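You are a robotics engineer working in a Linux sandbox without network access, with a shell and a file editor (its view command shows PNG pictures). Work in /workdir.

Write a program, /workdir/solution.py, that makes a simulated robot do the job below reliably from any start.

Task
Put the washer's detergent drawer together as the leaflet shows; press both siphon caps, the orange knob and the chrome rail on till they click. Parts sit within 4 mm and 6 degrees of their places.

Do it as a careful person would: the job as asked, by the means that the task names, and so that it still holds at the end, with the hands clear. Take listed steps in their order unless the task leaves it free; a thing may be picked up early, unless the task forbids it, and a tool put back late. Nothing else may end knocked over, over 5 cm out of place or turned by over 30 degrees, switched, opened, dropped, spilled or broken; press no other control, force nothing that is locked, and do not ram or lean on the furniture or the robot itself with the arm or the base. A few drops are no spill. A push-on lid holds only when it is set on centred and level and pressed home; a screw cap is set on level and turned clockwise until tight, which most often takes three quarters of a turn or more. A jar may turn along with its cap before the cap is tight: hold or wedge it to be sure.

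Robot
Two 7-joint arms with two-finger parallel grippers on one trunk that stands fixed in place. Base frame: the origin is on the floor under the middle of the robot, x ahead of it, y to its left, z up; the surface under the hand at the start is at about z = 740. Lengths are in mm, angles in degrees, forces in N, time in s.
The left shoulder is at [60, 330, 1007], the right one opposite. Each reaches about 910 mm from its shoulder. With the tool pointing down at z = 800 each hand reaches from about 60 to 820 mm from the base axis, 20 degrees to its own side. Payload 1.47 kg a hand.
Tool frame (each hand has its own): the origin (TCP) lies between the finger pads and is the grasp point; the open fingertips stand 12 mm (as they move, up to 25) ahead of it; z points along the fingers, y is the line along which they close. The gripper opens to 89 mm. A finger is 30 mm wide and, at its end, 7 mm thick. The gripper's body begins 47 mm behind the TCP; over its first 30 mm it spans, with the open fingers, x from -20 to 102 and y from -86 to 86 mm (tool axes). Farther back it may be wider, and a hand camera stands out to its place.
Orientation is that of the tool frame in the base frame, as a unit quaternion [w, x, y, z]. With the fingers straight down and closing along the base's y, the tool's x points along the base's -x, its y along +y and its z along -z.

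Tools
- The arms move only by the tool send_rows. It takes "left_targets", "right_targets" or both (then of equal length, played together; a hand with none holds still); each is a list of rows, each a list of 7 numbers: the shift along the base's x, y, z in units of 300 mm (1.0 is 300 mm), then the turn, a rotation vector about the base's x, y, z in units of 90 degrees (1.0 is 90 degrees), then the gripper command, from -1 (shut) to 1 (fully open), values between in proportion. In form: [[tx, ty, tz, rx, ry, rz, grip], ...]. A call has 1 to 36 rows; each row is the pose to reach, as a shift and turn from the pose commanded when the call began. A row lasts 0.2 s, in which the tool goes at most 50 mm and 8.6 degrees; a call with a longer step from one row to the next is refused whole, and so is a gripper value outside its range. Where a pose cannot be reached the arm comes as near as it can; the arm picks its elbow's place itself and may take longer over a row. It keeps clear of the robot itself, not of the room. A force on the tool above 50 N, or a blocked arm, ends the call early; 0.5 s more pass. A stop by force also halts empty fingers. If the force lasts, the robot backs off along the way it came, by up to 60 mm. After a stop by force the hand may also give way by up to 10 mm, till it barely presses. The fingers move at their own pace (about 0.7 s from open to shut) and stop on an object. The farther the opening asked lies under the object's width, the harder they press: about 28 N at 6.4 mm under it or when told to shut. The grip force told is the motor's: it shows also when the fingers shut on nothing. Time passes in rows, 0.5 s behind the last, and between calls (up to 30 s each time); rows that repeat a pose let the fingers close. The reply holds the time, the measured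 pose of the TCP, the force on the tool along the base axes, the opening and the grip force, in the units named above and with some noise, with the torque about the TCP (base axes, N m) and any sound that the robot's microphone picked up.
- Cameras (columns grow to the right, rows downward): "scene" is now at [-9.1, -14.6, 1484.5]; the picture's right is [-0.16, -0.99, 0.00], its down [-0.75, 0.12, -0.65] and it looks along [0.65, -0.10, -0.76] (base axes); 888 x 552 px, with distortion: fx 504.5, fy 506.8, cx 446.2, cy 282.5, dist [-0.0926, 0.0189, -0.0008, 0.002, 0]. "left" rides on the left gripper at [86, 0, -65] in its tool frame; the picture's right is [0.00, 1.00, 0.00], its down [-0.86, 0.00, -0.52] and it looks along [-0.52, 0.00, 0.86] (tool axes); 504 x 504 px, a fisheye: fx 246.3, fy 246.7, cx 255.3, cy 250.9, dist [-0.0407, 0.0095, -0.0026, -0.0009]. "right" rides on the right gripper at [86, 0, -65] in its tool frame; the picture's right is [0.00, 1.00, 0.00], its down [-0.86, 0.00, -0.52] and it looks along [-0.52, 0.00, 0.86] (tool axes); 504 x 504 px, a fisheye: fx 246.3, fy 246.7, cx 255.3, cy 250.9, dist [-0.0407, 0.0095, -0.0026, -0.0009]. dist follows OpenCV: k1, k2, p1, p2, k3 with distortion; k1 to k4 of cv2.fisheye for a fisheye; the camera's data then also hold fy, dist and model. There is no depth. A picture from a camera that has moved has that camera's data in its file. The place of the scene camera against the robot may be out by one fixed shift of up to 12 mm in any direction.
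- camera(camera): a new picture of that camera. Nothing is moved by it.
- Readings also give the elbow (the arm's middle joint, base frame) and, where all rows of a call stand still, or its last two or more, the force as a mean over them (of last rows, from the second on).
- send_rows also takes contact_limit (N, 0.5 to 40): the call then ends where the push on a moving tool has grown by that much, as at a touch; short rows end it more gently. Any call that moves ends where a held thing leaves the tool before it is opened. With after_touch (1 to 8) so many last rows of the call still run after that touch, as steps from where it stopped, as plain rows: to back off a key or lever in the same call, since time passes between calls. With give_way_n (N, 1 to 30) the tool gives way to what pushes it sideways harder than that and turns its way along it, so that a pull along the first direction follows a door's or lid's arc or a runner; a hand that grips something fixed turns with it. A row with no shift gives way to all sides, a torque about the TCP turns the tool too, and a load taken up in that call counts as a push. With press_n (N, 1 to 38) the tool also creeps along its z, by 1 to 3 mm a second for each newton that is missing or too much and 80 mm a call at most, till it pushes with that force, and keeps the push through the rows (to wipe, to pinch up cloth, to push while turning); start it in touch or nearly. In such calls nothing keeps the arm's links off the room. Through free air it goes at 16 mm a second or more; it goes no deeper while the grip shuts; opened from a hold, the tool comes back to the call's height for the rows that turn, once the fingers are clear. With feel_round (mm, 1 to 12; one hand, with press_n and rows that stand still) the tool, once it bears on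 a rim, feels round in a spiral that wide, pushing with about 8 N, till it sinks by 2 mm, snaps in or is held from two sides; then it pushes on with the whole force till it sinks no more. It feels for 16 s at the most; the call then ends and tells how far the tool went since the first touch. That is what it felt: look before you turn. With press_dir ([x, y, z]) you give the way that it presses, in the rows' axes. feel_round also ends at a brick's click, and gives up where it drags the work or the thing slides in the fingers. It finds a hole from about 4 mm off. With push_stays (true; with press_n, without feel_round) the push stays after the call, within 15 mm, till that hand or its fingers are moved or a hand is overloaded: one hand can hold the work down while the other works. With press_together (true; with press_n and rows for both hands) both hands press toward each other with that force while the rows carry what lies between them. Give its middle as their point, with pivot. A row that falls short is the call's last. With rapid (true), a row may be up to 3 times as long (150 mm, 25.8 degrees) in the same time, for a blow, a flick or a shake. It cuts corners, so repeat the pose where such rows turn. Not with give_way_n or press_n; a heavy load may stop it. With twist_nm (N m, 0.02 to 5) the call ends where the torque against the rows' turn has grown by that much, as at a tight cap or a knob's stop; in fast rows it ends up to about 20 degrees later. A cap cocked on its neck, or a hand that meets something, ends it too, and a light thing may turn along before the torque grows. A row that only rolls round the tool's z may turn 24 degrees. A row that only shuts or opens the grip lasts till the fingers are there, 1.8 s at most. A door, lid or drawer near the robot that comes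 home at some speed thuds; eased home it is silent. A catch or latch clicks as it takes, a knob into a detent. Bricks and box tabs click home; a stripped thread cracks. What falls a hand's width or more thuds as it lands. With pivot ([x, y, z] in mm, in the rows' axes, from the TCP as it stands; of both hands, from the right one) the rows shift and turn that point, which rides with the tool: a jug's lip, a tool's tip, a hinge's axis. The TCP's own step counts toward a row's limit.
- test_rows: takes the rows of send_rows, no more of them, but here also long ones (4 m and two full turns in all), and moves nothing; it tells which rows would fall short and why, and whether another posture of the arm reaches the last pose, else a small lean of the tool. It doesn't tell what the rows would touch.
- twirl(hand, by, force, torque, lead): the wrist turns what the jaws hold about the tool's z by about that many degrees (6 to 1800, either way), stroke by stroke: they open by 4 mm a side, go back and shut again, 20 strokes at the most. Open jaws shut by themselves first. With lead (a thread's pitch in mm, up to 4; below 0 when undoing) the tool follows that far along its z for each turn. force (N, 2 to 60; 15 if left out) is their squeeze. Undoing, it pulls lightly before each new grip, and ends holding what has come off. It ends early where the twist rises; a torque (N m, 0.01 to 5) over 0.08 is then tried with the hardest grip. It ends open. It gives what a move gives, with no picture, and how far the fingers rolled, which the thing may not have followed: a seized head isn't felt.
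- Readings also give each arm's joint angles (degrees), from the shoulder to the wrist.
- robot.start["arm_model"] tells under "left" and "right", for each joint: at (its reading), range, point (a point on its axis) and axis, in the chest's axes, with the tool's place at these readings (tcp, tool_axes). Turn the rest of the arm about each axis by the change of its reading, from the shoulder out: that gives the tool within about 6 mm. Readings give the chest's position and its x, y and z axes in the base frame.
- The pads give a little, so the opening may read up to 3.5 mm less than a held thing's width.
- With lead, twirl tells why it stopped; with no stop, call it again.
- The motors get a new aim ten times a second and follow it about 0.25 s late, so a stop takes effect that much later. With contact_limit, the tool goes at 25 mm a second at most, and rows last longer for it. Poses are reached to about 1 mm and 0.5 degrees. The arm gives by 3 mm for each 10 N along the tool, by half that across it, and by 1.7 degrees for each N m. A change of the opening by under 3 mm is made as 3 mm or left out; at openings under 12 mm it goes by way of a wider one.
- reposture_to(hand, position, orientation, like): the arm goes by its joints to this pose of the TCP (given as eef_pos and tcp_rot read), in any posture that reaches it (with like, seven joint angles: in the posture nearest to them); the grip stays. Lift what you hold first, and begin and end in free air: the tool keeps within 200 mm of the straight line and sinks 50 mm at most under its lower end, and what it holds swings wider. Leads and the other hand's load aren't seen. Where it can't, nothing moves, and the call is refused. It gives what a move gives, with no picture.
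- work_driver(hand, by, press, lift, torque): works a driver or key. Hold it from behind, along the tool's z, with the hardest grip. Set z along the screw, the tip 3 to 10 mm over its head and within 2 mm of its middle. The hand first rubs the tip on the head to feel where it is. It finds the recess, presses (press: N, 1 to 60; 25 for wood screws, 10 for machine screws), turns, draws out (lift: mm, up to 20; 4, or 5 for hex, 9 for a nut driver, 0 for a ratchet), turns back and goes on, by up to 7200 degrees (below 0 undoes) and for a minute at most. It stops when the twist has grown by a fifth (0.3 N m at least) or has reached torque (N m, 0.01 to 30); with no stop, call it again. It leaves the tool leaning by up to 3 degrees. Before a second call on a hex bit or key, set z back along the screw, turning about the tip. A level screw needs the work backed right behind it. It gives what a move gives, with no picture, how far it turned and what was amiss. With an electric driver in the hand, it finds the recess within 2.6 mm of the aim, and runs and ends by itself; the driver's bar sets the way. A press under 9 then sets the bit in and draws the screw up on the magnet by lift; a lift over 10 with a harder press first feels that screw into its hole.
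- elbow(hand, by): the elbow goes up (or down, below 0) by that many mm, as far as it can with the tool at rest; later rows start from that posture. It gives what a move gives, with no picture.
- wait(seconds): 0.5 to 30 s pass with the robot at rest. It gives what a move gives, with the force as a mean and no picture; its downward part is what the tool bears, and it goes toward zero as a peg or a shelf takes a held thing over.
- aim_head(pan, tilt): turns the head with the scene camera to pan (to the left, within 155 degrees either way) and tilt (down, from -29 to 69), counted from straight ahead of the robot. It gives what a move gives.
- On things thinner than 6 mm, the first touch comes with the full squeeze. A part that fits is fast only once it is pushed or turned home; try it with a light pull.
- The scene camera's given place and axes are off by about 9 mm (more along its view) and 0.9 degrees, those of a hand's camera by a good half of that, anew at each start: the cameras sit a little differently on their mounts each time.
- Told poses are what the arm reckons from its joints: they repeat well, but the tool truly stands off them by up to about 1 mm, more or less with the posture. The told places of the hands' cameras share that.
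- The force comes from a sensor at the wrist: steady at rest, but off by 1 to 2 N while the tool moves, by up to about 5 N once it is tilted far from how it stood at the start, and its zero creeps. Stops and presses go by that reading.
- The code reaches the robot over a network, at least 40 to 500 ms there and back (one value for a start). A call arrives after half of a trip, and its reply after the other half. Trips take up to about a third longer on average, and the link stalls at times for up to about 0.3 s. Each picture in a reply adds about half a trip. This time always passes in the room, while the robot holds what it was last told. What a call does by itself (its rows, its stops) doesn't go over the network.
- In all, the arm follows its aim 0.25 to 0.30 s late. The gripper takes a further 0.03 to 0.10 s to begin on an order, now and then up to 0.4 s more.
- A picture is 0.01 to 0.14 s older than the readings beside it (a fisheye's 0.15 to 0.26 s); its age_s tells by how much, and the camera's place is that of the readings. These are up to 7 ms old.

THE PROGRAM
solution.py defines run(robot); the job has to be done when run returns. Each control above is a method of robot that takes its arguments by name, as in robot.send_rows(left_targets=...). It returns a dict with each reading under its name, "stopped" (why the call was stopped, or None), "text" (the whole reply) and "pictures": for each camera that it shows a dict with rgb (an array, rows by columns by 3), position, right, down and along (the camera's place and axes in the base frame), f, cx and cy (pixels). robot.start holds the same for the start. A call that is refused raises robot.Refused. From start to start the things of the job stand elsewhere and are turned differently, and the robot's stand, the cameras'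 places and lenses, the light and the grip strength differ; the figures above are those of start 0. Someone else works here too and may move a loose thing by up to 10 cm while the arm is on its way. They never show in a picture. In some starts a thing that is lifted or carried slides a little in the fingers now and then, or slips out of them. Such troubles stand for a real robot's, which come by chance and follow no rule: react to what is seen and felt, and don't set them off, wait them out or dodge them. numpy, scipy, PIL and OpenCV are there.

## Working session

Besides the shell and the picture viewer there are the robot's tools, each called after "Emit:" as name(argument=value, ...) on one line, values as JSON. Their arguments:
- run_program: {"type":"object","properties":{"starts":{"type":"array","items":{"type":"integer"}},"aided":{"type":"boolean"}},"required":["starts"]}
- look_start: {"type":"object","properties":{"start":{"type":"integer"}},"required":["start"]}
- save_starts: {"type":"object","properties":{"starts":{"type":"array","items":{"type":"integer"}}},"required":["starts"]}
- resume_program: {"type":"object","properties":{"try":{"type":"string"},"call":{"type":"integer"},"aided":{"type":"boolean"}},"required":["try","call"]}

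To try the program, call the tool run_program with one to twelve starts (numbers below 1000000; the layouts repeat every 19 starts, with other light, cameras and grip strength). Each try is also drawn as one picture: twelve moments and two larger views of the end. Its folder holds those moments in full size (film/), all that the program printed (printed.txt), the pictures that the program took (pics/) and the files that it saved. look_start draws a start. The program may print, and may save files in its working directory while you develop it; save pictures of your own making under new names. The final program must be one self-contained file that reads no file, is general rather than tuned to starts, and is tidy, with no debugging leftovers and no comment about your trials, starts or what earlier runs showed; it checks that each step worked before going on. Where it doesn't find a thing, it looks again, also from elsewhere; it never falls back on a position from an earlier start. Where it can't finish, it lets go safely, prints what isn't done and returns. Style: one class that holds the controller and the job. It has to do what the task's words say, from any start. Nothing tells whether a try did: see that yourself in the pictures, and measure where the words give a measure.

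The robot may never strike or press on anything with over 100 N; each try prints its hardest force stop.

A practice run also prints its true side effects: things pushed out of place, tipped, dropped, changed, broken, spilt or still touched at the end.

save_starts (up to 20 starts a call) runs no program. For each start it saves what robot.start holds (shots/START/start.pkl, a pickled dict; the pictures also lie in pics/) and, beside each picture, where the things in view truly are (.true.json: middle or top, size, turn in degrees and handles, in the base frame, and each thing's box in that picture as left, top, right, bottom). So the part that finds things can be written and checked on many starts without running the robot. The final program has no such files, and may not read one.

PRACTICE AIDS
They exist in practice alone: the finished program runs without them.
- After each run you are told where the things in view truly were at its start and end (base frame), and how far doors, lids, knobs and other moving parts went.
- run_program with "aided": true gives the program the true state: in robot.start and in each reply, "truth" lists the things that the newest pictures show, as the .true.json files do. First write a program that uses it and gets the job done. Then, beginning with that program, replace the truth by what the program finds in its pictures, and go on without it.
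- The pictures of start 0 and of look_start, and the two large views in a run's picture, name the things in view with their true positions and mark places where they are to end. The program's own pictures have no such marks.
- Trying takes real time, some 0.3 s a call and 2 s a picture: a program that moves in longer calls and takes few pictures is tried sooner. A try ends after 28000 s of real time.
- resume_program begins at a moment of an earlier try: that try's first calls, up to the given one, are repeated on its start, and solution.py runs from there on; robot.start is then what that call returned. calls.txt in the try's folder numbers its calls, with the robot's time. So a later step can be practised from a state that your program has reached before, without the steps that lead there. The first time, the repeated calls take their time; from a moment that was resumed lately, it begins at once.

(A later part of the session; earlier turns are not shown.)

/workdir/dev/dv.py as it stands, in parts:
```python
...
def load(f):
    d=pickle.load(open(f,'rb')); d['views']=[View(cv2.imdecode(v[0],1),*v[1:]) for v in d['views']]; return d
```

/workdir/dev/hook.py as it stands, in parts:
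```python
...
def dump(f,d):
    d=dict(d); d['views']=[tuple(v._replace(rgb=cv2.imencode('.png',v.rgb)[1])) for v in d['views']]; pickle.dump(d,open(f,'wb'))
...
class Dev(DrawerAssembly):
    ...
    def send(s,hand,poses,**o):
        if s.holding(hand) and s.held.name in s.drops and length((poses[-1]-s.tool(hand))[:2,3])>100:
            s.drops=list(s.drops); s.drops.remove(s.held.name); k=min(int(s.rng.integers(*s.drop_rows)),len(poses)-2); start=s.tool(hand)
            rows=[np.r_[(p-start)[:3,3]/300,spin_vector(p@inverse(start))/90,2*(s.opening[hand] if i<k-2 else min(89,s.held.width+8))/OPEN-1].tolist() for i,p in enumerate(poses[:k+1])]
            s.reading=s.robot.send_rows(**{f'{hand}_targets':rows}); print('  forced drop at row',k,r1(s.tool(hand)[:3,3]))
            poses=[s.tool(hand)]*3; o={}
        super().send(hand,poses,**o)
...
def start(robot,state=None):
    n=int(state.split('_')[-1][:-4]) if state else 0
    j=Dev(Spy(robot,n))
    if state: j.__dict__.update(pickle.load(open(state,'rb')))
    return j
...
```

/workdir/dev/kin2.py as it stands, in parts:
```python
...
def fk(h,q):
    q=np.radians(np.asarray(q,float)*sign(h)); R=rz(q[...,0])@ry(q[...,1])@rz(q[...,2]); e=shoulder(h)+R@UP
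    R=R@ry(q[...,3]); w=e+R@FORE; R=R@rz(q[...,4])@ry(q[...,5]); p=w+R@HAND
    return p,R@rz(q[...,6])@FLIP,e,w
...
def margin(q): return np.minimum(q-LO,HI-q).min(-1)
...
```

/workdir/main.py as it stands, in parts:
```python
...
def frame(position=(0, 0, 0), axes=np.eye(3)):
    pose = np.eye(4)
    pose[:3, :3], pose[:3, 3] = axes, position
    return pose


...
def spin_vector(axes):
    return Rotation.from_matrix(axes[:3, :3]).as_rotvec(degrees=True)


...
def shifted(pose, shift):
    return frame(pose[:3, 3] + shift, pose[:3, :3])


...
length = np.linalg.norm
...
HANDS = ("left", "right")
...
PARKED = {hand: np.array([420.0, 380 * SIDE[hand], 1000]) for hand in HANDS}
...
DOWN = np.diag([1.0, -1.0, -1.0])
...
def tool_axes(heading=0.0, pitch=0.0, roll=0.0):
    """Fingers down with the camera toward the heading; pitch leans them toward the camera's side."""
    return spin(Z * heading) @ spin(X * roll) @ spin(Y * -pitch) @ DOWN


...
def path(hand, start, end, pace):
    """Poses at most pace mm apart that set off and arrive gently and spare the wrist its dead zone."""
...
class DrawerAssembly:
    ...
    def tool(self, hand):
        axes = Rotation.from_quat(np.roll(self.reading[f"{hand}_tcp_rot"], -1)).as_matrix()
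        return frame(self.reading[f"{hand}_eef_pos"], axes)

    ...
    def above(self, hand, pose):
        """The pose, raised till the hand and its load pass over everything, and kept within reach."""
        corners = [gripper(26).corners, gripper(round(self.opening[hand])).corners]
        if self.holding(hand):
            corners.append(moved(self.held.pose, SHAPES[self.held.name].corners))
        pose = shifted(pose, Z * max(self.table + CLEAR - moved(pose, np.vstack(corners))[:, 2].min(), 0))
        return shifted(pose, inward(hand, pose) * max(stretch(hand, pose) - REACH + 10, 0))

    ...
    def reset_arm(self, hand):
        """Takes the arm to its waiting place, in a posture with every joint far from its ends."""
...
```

```bash
cd /workdir && cat > solution.py <<'E'
import sys; sys.path.insert(0,'/workdir/dev')
from hook import *
def run(robot):
    j=DrawerAssembly(robot); h='left'; data=[]
    def q(): return np.array(j.reading[f'{h}_joint angles'])
    def go(tag,goal,pace=45,n=3):
        ps=path(h,j.tool(h),goal,pace); qs=[q()]; bad=''
        for k in range(0,len(ps),n):
            j.send(h,ps[k:k+n]); qs.append(q()); data.append((tag,q(),j.tool(h),j.reading[f'{h}_elbow']))
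            if 'reach' in j.reading['text']: bad='SHORT'; break
        qs=np.array(qs); print(f'{tag:8s}',q().round().astype(int),'minJ6',int(qs[:,5].min()),'maxJ4',int(qs[:,3].max()),'max|1357|',np.abs(qs[:,::2]).max(0).astype(int),bad)
    def repo(tag,pose,like):
        quat=np.roll(Rotation.from_matrix(pose[:3,:3]).as_quat(),1).tolist()
        try: j.reading=robot.reposture_to(hand=h,position=pose[:3,3].tolist(),orientation=quat,like=like); print(tag,q().round()); return True
        except robot.Refused as e: print(tag,'refused',e); return False
    def reset():
        go('park',frame(PARKED[h],DOWN),n=36)
        if not repo('reset',frame(PARKED[h],DOWN),[0,0,0,115,0,65,0]):
            repo('ahead',frame(PARKED[h]+(200,0,130),tool_axes(0,70)),[0,0,0,115,0,0,0])
            repo('reset2',frame(PARKED[h],DOWN),[0,0,0,115,0,65,0])
    for hh in HANDS: j.reset_arm(hh)
    print(q())
    k=int(robot.start['left_eef_pos'][0]*10)%1
    bx=440 if robot.start['left_eef_pos'][1]==J12 else 345
    for y,head in ((220,-80),(240,90),(240,70),(240,110)):
        for put in (90,-90):
            print('=== bench',bx,'y',y,'heading',head,'put',put)
            go('pick',frame((600,200,880),tool_axes(-put/2)))
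            go('over',frame((bx,y,880),tool_axes(put)))
            go('put',frame((bx,y,800),tool_axes(put)),20,5)
            g=frame((bx,y,790),tool_axes(head,55))
            go('up',frame((bx,y,870),tool_axes(put)),25,5)
            go('hover+',j.above(h,g@frame(Z*-55)))
            go('grasp',g,20,5)
            go('lift',shifted(g,Z*90),20,5)
            go('place+',frame((bx+10,60,900),tool_axes(0,-35)))
            go('place',frame((bx+10,60,820),tool_axes(0,-35)),20,5)
            go('press',frame((bx,60,860),DOWN))
            reset()
    pickle.dump(data,open('joints.pkl','wb'))
J12=pickle.load(open('/workdir/shots/12/start.pkl','rb'))['left_eef_pos'][1]
E
python3 - <<'E'
import pickle
for s in (6,12): print(pickle.load(open(f'/workdir/shots/{s}/start.pkl','rb'))['left_eef_pos'])
E
sed -i "s/robot.start\['left_eef_pos'\]\[1\]==J12/abs(robot.start['left_eef_pos'][1]-J12)<2/" solution.py
```

```text
[391.7, 246.7, 1098.6]
[417.3, 200.1, 1062.9]
```

Emit:
run_program(starts=[6,12])

```text
start 6: the program ran to its end; ended at 420 s after 296 calls; force stops 0; side effects: none; picture: runs/015_start6/film.png
truly, at the start (base frame, mm): detergent drawer shell middle [576.0, -14.0, 769.0], turned 82.0 degrees; liquid gate middle [661.0, 172.0, 775.0], turned -90.0 degrees; drawer divider middle [661.0, 292.0, 775.0], turned -90.0 degrees; prewash insert middle [553.0, -207.0, 773.0], turned -84.0 degrees; softener cover middle [568.0, -342.0, 756.0], turned 6.0 degrees; drawer front panel middle [694.0, -262.0, 782.0], turned -84.0 degrees; blue siphon cap middle [521.0, 204.0, 757.0], turned 124.0 degrees; pink siphon cap middle [574.0, 250.0, 757.0], turned 14.0 degrees; release knob middle [551.0, 302.0, 752.0], turned -90.0 degrees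; chrome grip rail middle [630.0, -269.0, 751.0], turned -84.0 degrees; drawer insert tray middle [601.0, 232.0, 749.0], turned -90.0 degrees
truly, at the end (base frame, mm): detergent drawer shell middle [576.0, -14.0, 769.0], turned 82.0 degrees; liquid gate middle [661.0, 172.0, 775.0], turned -90.0 degrees; drawer divider middle [661.0, 292.0, 775.0], turned -90.0 degrees; prewash insert middle [553.0, -207.0, 773.0], turned -84.0 degrees; softener cover middle [568.0, -342.0, 756.0], turned 6.0 degrees; drawer front panel middle [694.0, -262.0, 782.0], turned -84.0 degrees; blue siphon cap middle [521.0, 204.0, 757.0], turned 124.0 degrees; pink siphon cap middle [574.0, 250.0, 757.0], turned 14.0 degrees; release knob middle [551.0, 302.0, 752.0], turned -90.0 degrees; chrome grip rail middle [630.0, -269.0, 751.0], turned -84.0 degrees; drawer front tray middle [615.0, -271.0, 749.0], turned -84.0 degrees; drawer insert tray middle [601.0, 232.0, 749.0], turned -90.0 degrees; hand towel middle [566.0, -709.0, 1173.0], its own corners [[445.0, -712.0, 1045.0], [684.0, -719.0, 1047.0], [682.0, -696.0, 1055.0], [448.0, -701.0, 1056.0]], 6% lying open
[ 58  -4  -8 147 -46  78 149] minJ6 65 maxJ4 147 max|1357| [ 58   9  50 159] 
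place+   [ 78  22 -52 110  30  92  14] minJ6 50 maxJ4 154 max|1357| [ 86  56  46 148] 
place    [ 76  31 -48 113  37  84   8] minJ6 83 maxJ4 113 max|1357| [78 52 36 14] 
press    [104 -10 -60 141 -12  44  52] minJ6 44 maxJ4 141 max|1357| [103  59  36  52] 
park     [ 66 -48 -56 130 -38  83  27] minJ6 44 maxJ4 141 max|1357| [103  59  38  52] 
reset [ -5. -22.  -3. 133.  -1.  69.  -7.]
=== bench 345 y 240 heading 110 put 90
pick     [  8  22   7 104  -4  55 -29] minJ6 55 maxJ4 133 max|1357| [ 7  7  3 29] 
over     [  7 -28  10 158   7  49 102] minJ6 46 maxJ4 157 max|1357| [ 12  10   6 102] 
put      [  6 -14  13 163   6  31 104] minJ6 30 maxJ4 162 max|1357| [  7  12   6 103] 
up       [  6 -26  11 159   7  47 102] minJ6 30 maxJ4 162 max|1357| [  6  12   6 103] 
hover+   [ 10  25  35 115 -31 100 170] minJ6 47 maxJ4 158 max|1357| [  9  36  31 169] 
grasp    [  8  28  31 125 -36  87 174] minJ6 87 maxJ4 125 max|1357| [  9  34  36 173] 
lift     [  7  15  33 124 -30  96 165] minJ6 87 maxJ4 125 max|1357| [  8  32  36 173] 
place+   [ 24  15   9 111  16  85  27] minJ6 49 maxJ4 149 max|1357| [ 24  35  30 164] 
place    [ 25  22   9 115  16  73  25] minJ6 73 maxJ4 115 max|1357| [24  8 15 27] 
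press    [ 31  -5  12 142   2  44  42] minJ6 43 maxJ4 141 max|1357| [31 12 15 41] 
park     [ 11 -23 -16 133  -7  69  -2] minJ6 43 maxJ4 141 max|1357| [31 16  6 41] 
reset [ -5. -22.  -3. 133.  -1.  68.  -7.]
=== bench 345 y 240 heading 110 put -90
pick     [  6  22   9 104  -4  55  61] minJ6 55 maxJ4 133 max|1357| [ 5  8  3 60] 
over     [ 11 -27   7 158   4  50 -76] minJ6 46 maxJ4 157 max|1357| [10 15  4 75] 
put      [ 10 -13   8 163   3  30 -75] minJ6 30 maxJ4 163 max|1357| [10  8  4 75] 
up       [ 11 -26   6 159   4  47 -76] minJ6 30 maxJ4 163 max|1357| [11  8  4 76] 
hover+   [-74 -57 104 117  14  90 122] minJ6 19 maxJ4 176 max|1357| [ 73 104  29 121] 
grasp    [-75 -60 111 126  19  78 122] minJ6 77 maxJ4 126 max|1357| [ 75 111  18 122] 
lift     [-68 -54  98 126  11  86 120] minJ6 77 maxJ4 127 max|1357| [ 75 111  18 122] 
place+   [-10  19  46 112   7  82  35] minJ6 52 maxJ4 149 max|1357| [ 67  98  23 119] 
place    [ -6  28  42 116   2  72  36] minJ6 71 maxJ4 115 max|1357| [10 46  6 36] 
press    [ -5  -8  49 142   8  43  37] minJ6 43 maxJ4 142 max|1357| [ 7 48  8 36] 
park     [-20 -22  11 133   4  69 -12] minJ6 43 maxJ4 142 max|1357| [20 48  8 36] 
reset [ -6. -22.  -1. 133.  -1.  69.  -7.]

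start 12: the program ran to its end; ended at 472 s after 301 calls; force stops 0; side effects: none; picture: runs/015_start12/film.png
truly, at the start (base frame, mm): detergent drawer shell middle [667.0, -39.0, 769.0], turned -68.0 degrees; liquid gate middle [772.0, 173.0, 775.0], turned -90.0 degrees; drawer divider middle [773.0, 293.0, 775.0], turned -90.0 degrees; prewash insert middle [655.0, -243.0, 773.0], turned -86.0 degrees; softener cover middle [664.0, -378.0, 756.0], turned 4.0 degrees; drawer front panel middle [793.0, -304.0, 782.0], turned -86.0 degrees; blue siphon cap middle [705.0, 153.0, 757.0], turned -100.0 degrees; pink siphon cap middle [627.0, 217.0, 757.0], turned -178.0 degrees; release knob middle [663.0, 303.0, 752.0], turned -90.0 degrees; chrome grip rail middle [729.0, -308.0, 751.0], turned -86.0 degrees; drawer front tray middle [714.0, -309.0, 749.0], turned -86.0 degrees; drawer insert tray middle [712.0, 233.0, 749.0], turned -90.0 degrees
truly, at the end (base frame, mm): detergent drawer shell middle [667.0, -39.0, 769.0], turned -68.0 degrees; liquid gate middle [772.0, 173.0, 775.0], turned -90.0 degrees; drawer divider middle [773.0, 293.0, 775.0], turned -90.0 degrees; prewash insert middle [655.0, -243.0, 773.0], turned -86.0 degrees; softener cover middle [664.0, -378.0, 756.0], turned 4.0 degrees; drawer front panel middle [793.0, -304.0, 782.0], turned -86.0 degrees; blue siphon cap middle [705.0, 153.0, 757.0], turned -100.0 degrees; pink siphon cap middle [627.0, 217.0, 757.0], turned -178.0 degrees; release knob middle [663.0, 303.0, 752.0], turned -90.0 degrees; chrome grip rail middle [729.0, -308.0, 751.0], turned -86.0 degrees; drawer front tray middle [714.0, -309.0, 749.0], turned -86.0 degrees; drawer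 insert tray middle [712.0, 233.0, 749.0], turned -90.0 degrees; hand towel middle [666.0, -709.0, 1173.0], its own corners [[545.0, -712.0, 1045.0], [784.0, -719.0, 1047.0], [782.0, -696.0, 1055.0], [548.0, -701.0, 1056.0]], 6% lying open
8] minJ6 44 maxJ4 138 max|1357| [ 64 108  24  93] 
place+   [-118  -40  131   86   36  103    8] minJ6 40 maxJ4 143 max|1357| [117 130  36  87] 
place    [-119  -46  134   90   40   95    4] minJ6 94 maxJ4 89 max|1357| [118 133  39   7] 
press    [-78 -20 110 126  25  50  17] minJ6 49 maxJ4 125 max|1357| [118 133  39  16] 
park     [-47 -27  34 133  15  71 -22] minJ6 49 maxJ4 132 max|1357| [ 78 110  25  21] 
reset [ -5. -22.  -3. 133.  -1.  69.  -7.]
=== bench 440 y 240 heading 110 put 90
pick     [  7  22   7 104  -3  55 -29] minJ6 55 maxJ4 133 max|1357| [ 6  7  3 29] 
over     [ 12  -8   1 141   0  46 103] minJ6 46 maxJ4 141 max|1357| [ 13   7   3 103] 
put      [ 12   3   1 145   0  32 104] minJ6 32 maxJ4 144 max|1357| [ 12   1   0 103] 
up       [ 12  -7   1 142   0  45 104] minJ6 32 maxJ4 144 max|1357| [ 12   1   0 103] 
hover+   [ 28  33   9  97 -31 100 157] minJ6 44 maxJ4 142 max|1357| [ 28  10  31 156] 
grasp    [ 26  36   7 107 -33  88 160] minJ6 87 maxJ4 107 max|1357| [ 28   8  33 160] 
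lift     [ 26  25   7 107 -32  96 154] minJ6 87 maxJ4 107 max|1357| [ 26   6  33 160] 
place+   [19 31 10 88 11 93 27] minJ6 48 maxJ4 134 max|1357| [ 26  11  33 154] 
place    [20 36 10 93 10 83 25] minJ6 82 maxJ4 92 max|1357| [19 10 11 26] 
press    [ 26   8   9 127  -2  46  36] minJ6 45 maxJ4 126 max|1357| [26  9 10 36] 
park     [  7 -23 -13 133  -6  69  -3] minJ6 45 maxJ4 133 max|1357| [26 13  5 36] 
reset [ -4. -22.  -3. 133.  -2.  68.  -6.]
=== bench 440 y 240 heading 110 put -90
pick     [  7  22   8 104  -3  55  61] minJ6 54 maxJ4 133 max|1357| [ 6  7  3 60] 
over     [ -1  -8  14 141   3  47 -79] minJ6 47 maxJ4 141 max|1357| [ 6 16  3 79] 
put      [ -2   3  14 145  -1  32 -76] minJ6 31 maxJ4 145 max|1357| [ 1 14  3 79] 
up       [ -1  -7  14 142   2  45 -78] minJ6 31 maxJ4 145 max|1357| [ 1 14  2 78] 
hover+   [-90 -69 104  99  18  93 113] minJ6 10 maxJ4 160 max|1357| [ 90 104  19 112] 
grasp    [-90 -73 109 108  24  83 113] minJ6 82 maxJ4 108 max|1357| [ 90 109  23 113] 
lift     [-86 -67 100 109  17  88 109] minJ6 82 maxJ4 109 max|1357| [ 89 109  23 113] 
place+   [-118  -40  131   86   36  103    8] minJ6 51 maxJ4 133 max|1357| [117 130  36 109] 
place    [-119  -46  134   90   40   95    4] minJ6 95 maxJ4 89 max|1357| [118 133  40   7] 
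press    [-79 -20 112 126  24  49  18] minJ6 49 maxJ4 125 max|1357| [118 133  40  17] 
park     [-46 -26  32 132  15  71 -21] minJ6 49 maxJ4 132 max|1357| [ 79 112  24  21] 
reset [ -5. -22.  -2. 133.  -1.  69.  -7.]
```

```bash
cd /workdir
for s in 6 12; do grep -E '^(===|hover|grasp|lift|place\+|reset|ahead|.*SHORT)' runs/015_start$s/printed.txt | sed 's/max|1357|//; s/  */ /g' | head -42; done
```

```text
=== bench 345 y 220 heading -80 put 90
hover+ [ 42 -57 -46 181 -78 34 57] minJ6 25 maxJ4 180 [ 42 46 78 106] SHORT
grasp [ 42 -57 -46 181 -78 34 57] minJ6 33 maxJ4 180 [42 46 78 57] SHORT
lift [ 42 -57 -46 181 -78 34 57] minJ6 33 maxJ4 180 [42 46 78 57] SHORT
place+ [ 86 28 -63 109 35 95 9] minJ6 33 maxJ4 180 [108 76 78 57] 
reset [ -5. -22. -3. 133. -1. 69. -7.]
=== bench 345 y 220 heading -80 put -90
hover+ [ 20 -21 -44 164 49 56 -138] minJ6 43 maxJ4 165 [ 20 44 49 138] 
grasp [ 33 4 -43 161 79 59 -161] minJ6 56 maxJ4 163 [ 33 45 79 160] 
lift [ 25 -26 -38 166 55 51 -132] minJ6 50 maxJ4 165 [ 33 43 79 160] 
place+ [-10 20 46 112 7 82 35] minJ6 27 maxJ4 171 [ 24 48 56 132] 
reset [ -5. -22. -2. 133. -1. 69. -7.]
=== bench 345 y 240 heading 90 put 90
hover+ [ 9 18 42 127 -39 93 163] minJ6 47 maxJ4 158 [ 9 42 39 163] 
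grasp [ 8 24 37 134 -47 82 169] minJ6 82 maxJ4 134 [ 9 42 46 169] 
lift [ 6 7 40 135 -38 88 156] minJ6 82 maxJ4 135 [ 7 39 46 169] 
place+ [ 26 14 7 111 16 85 27] minJ6 47 maxJ4 151 [ 25 40 38 156] 
reset [ -4. -22. -3. 133. -1. 69. -7.]
=== bench 345 y 240 heading 90 put -90
hover+ [ 52 13 -2 129 -32 86 156] minJ6 22 maxJ4 176 [ 53 28 67 155] 
grasp [ 52 19 -8 136 -36 73 160] minJ6 72 maxJ4 135 [ 52 7 35 159] 
lift [ 52 6 -7 135 -35 85 153] minJ6 72 maxJ4 136 [ 52 7 35 159] 
place+ [ 66 18 -37 110 26 89 18] minJ6 50 maxJ4 150 [ 71 39 36 152] 
reset [ -5. -22. -3. 133. -1. 69. -7.]
=== bench 345 y 240 heading 70 put 90
hover+ [ 6 5 52 142 -45 82 155] minJ6 47 maxJ4 158 [ 6 51 44 154] 
grasp [ 5 18 44 145 -59 76 166] minJ6 76 maxJ4 145 [ 5 51 59 165] 
lift [ 3 -6 47 147 -44 75 146] minJ6 74 maxJ4 147 [ 4 47 59 165] 
place+ [ 29 14 3 111 17 85 26] minJ6 45 maxJ4 156 [ 29 46 43 145] 
reset [ -4. -22. -3. 133. -2. 69. -6.]
=== bench 345 y 240 heading 70 put -90
hover+ [ 62 3 -6 142 -42 78 152] minJ6 29 maxJ4 176 [ 62 46 75 152] 
grasp [ 58 13 -9 147 -50 66 159] minJ6 65 maxJ4 146 [ 62 9 50 159] 
lift [ 58 -4 -8 147 -46 78 149] minJ6 65 maxJ4 147 [ 58 9 50 159] 
place+ [ 78 22 -52 110 30 92 14] minJ6 50 maxJ4 154 [ 86 56 46 148] 
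reset [ -5. -22. -3. 133. -1. 69. -7.]
=== bench 345 y 240 heading 110 put 90
hover+ [ 10 25 35 115 -31 100 170] minJ6 47 maxJ4 158 [ 9 36 31 169] 
grasp [ 8 28 31 125 -36 87 174] minJ6 87 maxJ4 125 [ 9 34 36 173] 
lift [ 7 15 33 124 -30 96 165] minJ6 87 maxJ4 125 [ 8 32 36 173] 
place+ [ 24 15 9 111 16 85 27] minJ6 49 maxJ4 149 [ 24 35 30 164] 
reset [ -5. -22. -3. 133. -1. 68. -7.]
=== bench 440 y 220 heading -80 put 90
hover+ [ 10 38 -39 128 -104 -82 15] minJ6 -82 maxJ4 166 [ 35 54 104 105] 
grasp [ 7 46 -28 128 -96 -75 9] minJ6 -82 maxJ4 128 [ 9 39 104 15] 
lift [ 12 32 -34 129 -104 -76 22] minJ6 -76 maxJ4 129 [ 11 33 103 22] 
place+ [ 48 58 -45 62 -143 -95 175] minJ6 -94 maxJ4 135 [ 62 52 153 175] SHORT
place [ 48 58 -45 62 -143 -95 175] minJ6 -94 maxJ4 61 [ 48 45 142 175] SHORT
reset [ -5. -22. -3. 133. -1. 69. -7.]
=== bench 440 y 220 heading -80 put -90
hover+ [ -8 2 -9 145 64 65 -143] minJ6 42 maxJ4 146 [ 8 16 64 143] 
grasp [ -4 14 -4 144 78 58 -154] minJ6 57 maxJ4 145 [ 8 8 77 153] 
lift [ -5 -2 -5 146 68 62 -138] minJ6 57 maxJ4 146 [ 4 4 77 153] 
place+ [-2 36 38 88 -1 92 36] minJ6 26 maxJ4 152 [ 11 42 70 138] 
reset [ -5. -22. -3. 133. -1. 69. -7.]
=== bench 440 y 240 heading 90 put 90
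hover+ [ 30 24 13 114 -42 90 152] minJ6 45 maxJ4 141 [ 29 13 41 152] 
grasp [ 27 29 10 120 -46 78 157] minJ6 78 maxJ4 120 [ 29 13 46 157] 
lift [ 27 17 11 120 -43 87 149] minJ6 78 maxJ4 120 [ 27 10 46 157] 
place+ [20 30 8 88 12 93 26] minJ6 45 maxJ4 137 [ 27 12 43 148] 
reset [ -5. -22. -3. 133. -1. 69. -7.]
=== bench 440 y 240 heading 90 put -90
hover+ [-73 -72 99 116 20 77 100] minJ6 6 maxJ4 163 [72 98 25 99] 
grasp [-75 -76 107 122 27 66 100] minJ6 66 maxJ4 122 [ 75 106 26 100] 
lift [-71 -72 95 123 20 72 95] minJ6 66 maxJ4 123 [ 75 106 26 100] 
place+ [-117 -41 130 85 37 104 7] minJ6 50 maxJ4 137 [117 129 37 95] 
reset [ -5. -22. -3. 133. -1. 69. -7.]
=== bench 440 y 240 heading 70 put 90
hover+ [ 28 13 18 130 -52 79 148] minJ6 45 maxJ4 141 [ 28 18 52 147] 
grasp [ 25 22 14 133 -61 70 155] minJ6 70 maxJ4 132 [ 28 18 61 155] 
lift [ 25 8 15 134 -55 75 143] minJ6 70 maxJ4 134 [ 25 15 61 155] 
place+ [22 30 7 88 12 93 26] minJ6 43 maxJ4 141 [ 24 15 54 143] 
reset [ -4. -22. -3. 133. -1. 69. -7.]
=== bench 440 y 240 heading 70 put -90
hover+ [-56 -68 97 134 18 57 93] minJ6 1 maxJ4 165 [56 97 35 92] 
grasp [-65 -71 109 137 24 44 94] minJ6 44 maxJ4 137 [ 64 108 24 93] 
lift [-58 -68 94 138 17 52 88] minJ6 44 maxJ4 138 [ 64 108 24 93] 
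place+ [-118 -40 131 86 36 103 8] minJ6 40 maxJ4 143 [117 130 36 87] 
reset [ -5. -22. -3. 133. -1. 69. -7.]
=== bench 440 y 240 heading 110 put 90
hover+ [ 28 33 9 97 -31 100 157] minJ6 44 maxJ4 142 [ 28 10 31 156] 
grasp [ 26 36 7 107 -33 88 160] minJ6 87 maxJ4 107 [ 28 8 33 160] 
lift [ 26 25 7 107 -32 96 154] minJ6 87 maxJ4 107 [ 26 6 33 160] 
place+ [19 31 10 88 11 93 27] minJ6 48 maxJ4 134 [ 26 11 33 154] 
```

```bash
cd /workdir && cat > dev/ksim.py <<'E'
"model of the robot's local IK"
from dv import *
import kin2
def FK(h,q): p,R,_,_=kin2.fk(h,q); return frame(p,R)
def jac(h,q):
    Q=q+np.vstack([np.zeros(7),np.eye(7)*.01]); p,R,_,_=kin2.fk(h,Q)
    D=R[1:]@R[0].T
    w=np.stack([D[:,2,1]-D[:,1,2],D[:,0,2]-D[:,2,0],D[:,1,0]-D[:,0,1]],1)/2
    return np.c_[(p[1:]-p[0])/1000,w].T/np.radians(.01),p[0],R[0]
def step(h,q,P,W=np.ones(7),it=4,gain=0.,home=None):
    q=np.array(q,float)
    for k in range(it):
        J,p,R=jac(h,q); e=np.r_[(P[:3,3]-p)/1000,np.radians(spin_vector(P[:3,:3]@R.T))]
        Jw=J*W; inv=(Jw*W).T@np.linalg.inv(Jw@Jw.T+1e-5*np.eye(6)); d=inv@e
        if gain and k==0: d+=(np.eye(7)-inv@J)@np.radians(home-q)*gain
        q=np.clip(q+np.degrees(d*min(1,.3/(np.abs(d).max()+1e-9))),kin2.LO,kin2.HI)
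    return q
E
cat > /tmp/t7.py <<'E'
import sys; sys.path.insert(0,'/workdir/dev')
from ksim import *
rows=[]
for s in (6,12):
    D=pickle.load(open(f'/workdir/runs/015_start{s}/joints.pkl','rb'))
    for a,b in zip(D,D[1:]):
        if a[0]=='park' or b[0]=='park' or kin2.margin(b[1])<3 or kin2.margin(a[1])<3: continue
        q=a[1].copy(); A=FK('left',a[1]); B=FK('left',b[1])
        for P in path('left',A,B,8): q=step('left',q,P,it=2)
        q=step('left',q,B)
        J,_,_=jac('left',q); n=np.linalg.svd(J)[2][-1]
        rows.append((b[0],b[1],(b[1]-q)@n*n,n,length(b[1]-a[1])))
e=np.array([length(r[2]) for r in rows]); print(len(e),np.percentile(e,[25,50,75,90,99]), 'moves',np.median([r[4] for r in rows]))
# regress null drift on (home-q)
A=np.array([np.r_[r[3],-(r[3]*r[1])] for r in rows]); y=np.array([r[2]@r[3] for r in rows])
c=np.linalg.lstsq(A,y,rcond=None)[0]; print(c[:7],c[7:]*100,np.percentile(np.abs(A@c-y),[25,50,75,90,99]))
for r in rows[:40]: print(r[0],r[1].round(),r[2].round(1))
E
python3 /tmp/t7.py
```

```text
528 [0.14 0.26 0.47 1.31 8.03] moves 23.047761018786417
[ -31.29    1.95  -31.57 1078.57  -15.56  -14.32  -23.94] [   4.19  -16.37   -6.72  305.68 -148.78  -52.11   -2.82] [ 0.52  1.27  2.51  4.76 14.18]
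pick [  6.   7.   3. 117.  -0.  56. -23.] [ 0.1 -0.  -0.1  0.   0.  -0.  -0. ]
pick [  8.  21.   6. 104.  -3.  55. -29.] [-0.  0.  0. -0. -0.  0.  0.]
over [ 10.  16.   4. 112.  -2.  52. -14.] [-0.  0.  0. -0. -0.  0.  0.]
over [ 12.   9.   3. 121.  -0.  50.   8.] [-0.1  0.   0.1 -0.  -0.   0.   0. ]
over [ 14.   1.   2. 130.   0.  48.  31.] [-0.  0.  0. -0. -0. -0.  0.]
over [ 14.  -5.   3. 138.   0.  47.  54.] [-0.1 -0.   0.1 -0.   0.   0.  -0. ]
over [ 13. -14.   6. 147.   2.  47.  76.] [-0.2 -0.   0.2 -0.   0.1  0.  -0. ]
over [ 11. -22.   9. 154.   5.  48.  98.] [-0.2 -0.   0.2 -0.   0.1  0.  -0.1]
over [ 10. -26.  11. 157.   7.  49. 106.] [-0.1 -0.   0.2 -0.   0.1  0.  -0.1]
put [  9. -16.  13. 161.   6.  35. 106.] [-0.3 -0.   0.3 -0.   0.1  0.  -0.1]
put [  9. -12.  13. 162.   6.  30. 107.] [-0.1 -0.   0.1 -0.   0.   0.  -0. ]
up [ 10. -25.  12. 158.   7.  47. 106.] [-0.2 -0.   0.3 -0.   0.1  0.  -0.1]
hover+ [ 11. -24.  13. 157.   0.  47.  97.] [-0.2 -0.   0.2 -0.   0.1  0.  -0.1]
hover+ [ 13. -28.  14. 161.  -7.  44.  84.] [-0.2 -0.   0.2  0.   0.1 -0.  -0.1]
hover+ [ 15. -34.  13. 168. -14.  36.  70.] [-0.2 -0.   0.2  0.   0.2 -0.  -0.1]
hover+ [ 17. -42.   8. 177. -22.  25.  54.] [-0.1 -0.   0.2  0.   0.3 -0.  -0.2]
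place+ [ 85. -29. -53. 148. -27.  55.  48.] [ 0.7 -0.4 -0.6 -0.  -0.6  0.2  0.4]
place+ [108.   2. -76. 128.  12.  70.  24.] [-3.3 -0.8  3.4  0.  -0.7 -0.2  0.6]
place+ [ 86.  28. -63. 109.  35.  95.   9.] [ 0.7  0.7 -1.1 -0.1  0.6  0.4 -0.5]
place [ 83.  35. -59. 112.  41.  90.   5.] [ 0.1  0.1 -0.1 -0.   0.1  0.  -0. ]
place [ 82.  37. -57. 112.  42.  88.   4.] [-0.2 -0.2  0.3  0.  -0.2 -0.2  0.2]
press [102.  26. -70. 125.  37.  70.  10.] [ 0.6  0.7 -0.8 -0.1  0.7  0.4 -0.5]
press [140.  23. -98. 138.  31.  52.  20.] [-1.   1.9  0.8 -0.2  2.2  0.9 -1.7]
press [ 144.   25. -102.  140.   32.   50.   19.] [-0.1  0.2  0.1 -0.   0.2  0.1 -0.2]
pick [  0.   7.   9. 118.  -1.  55.  41.] [ 0. -0. -0.  0.  0. -0. -0.]
pick [  6.  22.   9. 104.  -4.  55.  61.] [ 0.1 -0.  -0.1  0.   0.  -0.  -0. ]
over [  4.  16.  11. 112.  -4.  52.  46.] [ 0.2 -0.  -0.2  0.   0.1 -0.  -0. ]
over [  1.  10.  14. 121.  -3.  50.  24.] [ 0.1 -0.  -0.1  0.   0.  -0.  -0. ]
over [  0.   2.  16. 130.  -1.  48.   1.] [ 0.2 -0.  -0.2  0.   0.  -0.  -0. ]
over [  1.  -6.  16. 139.   2.  47. -21.] [ 0.2  0.  -0.2  0.  -0.  -0.   0. ]
over [  5. -14.  14. 147.   4.  47. -45.] [ 0.1  0.  -0.1  0.  -0.  -0.   0. ]
over [ 10. -22.  11. 154.   5.  48. -65.] [ 0.3  0.  -0.3  0.  -0.1 -0.   0.1]
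over [ 12. -26.   9. 157.   5.  49. -73.] [ 0.1  0.  -0.1  0.  -0.1 -0.   0. ]
put [ 12. -14.  10. 161.   4.  32. -72.] [ 0.2  0.  -0.3  0.  -0.1 -0.   0.1]
put [ 12. -12.  10. 162.   5.  30. -72.] [ 0.  0. -0.  0. -0. -0.  0.]
up [ 12. -25.   9. 158.   5.  47. -72.] [ 0.3  0.  -0.3  0.  -0.2 -0.   0.1]
hover+ [ 14. -28.  -2. 162.  19.  43. -89.] [-1.3  0.1  1.4 -0.1  0.9  0.2 -0.7]
hover+ [  17.  -29.  -22.  166.   35.   45. -112.] [ 0. -0. -0.  0. -0. -0.  0.]
hover+ [  20.  -23.  -42.  164.   47.   54. -135.] [-0.2  0.1  0.2 -0.   0.1  0.1 -0.1]
hover+ [  20.  -21.  -44.  164.   49.   56. -138.] [-0.  0.  0. -0.  0.  0. -0.]
```

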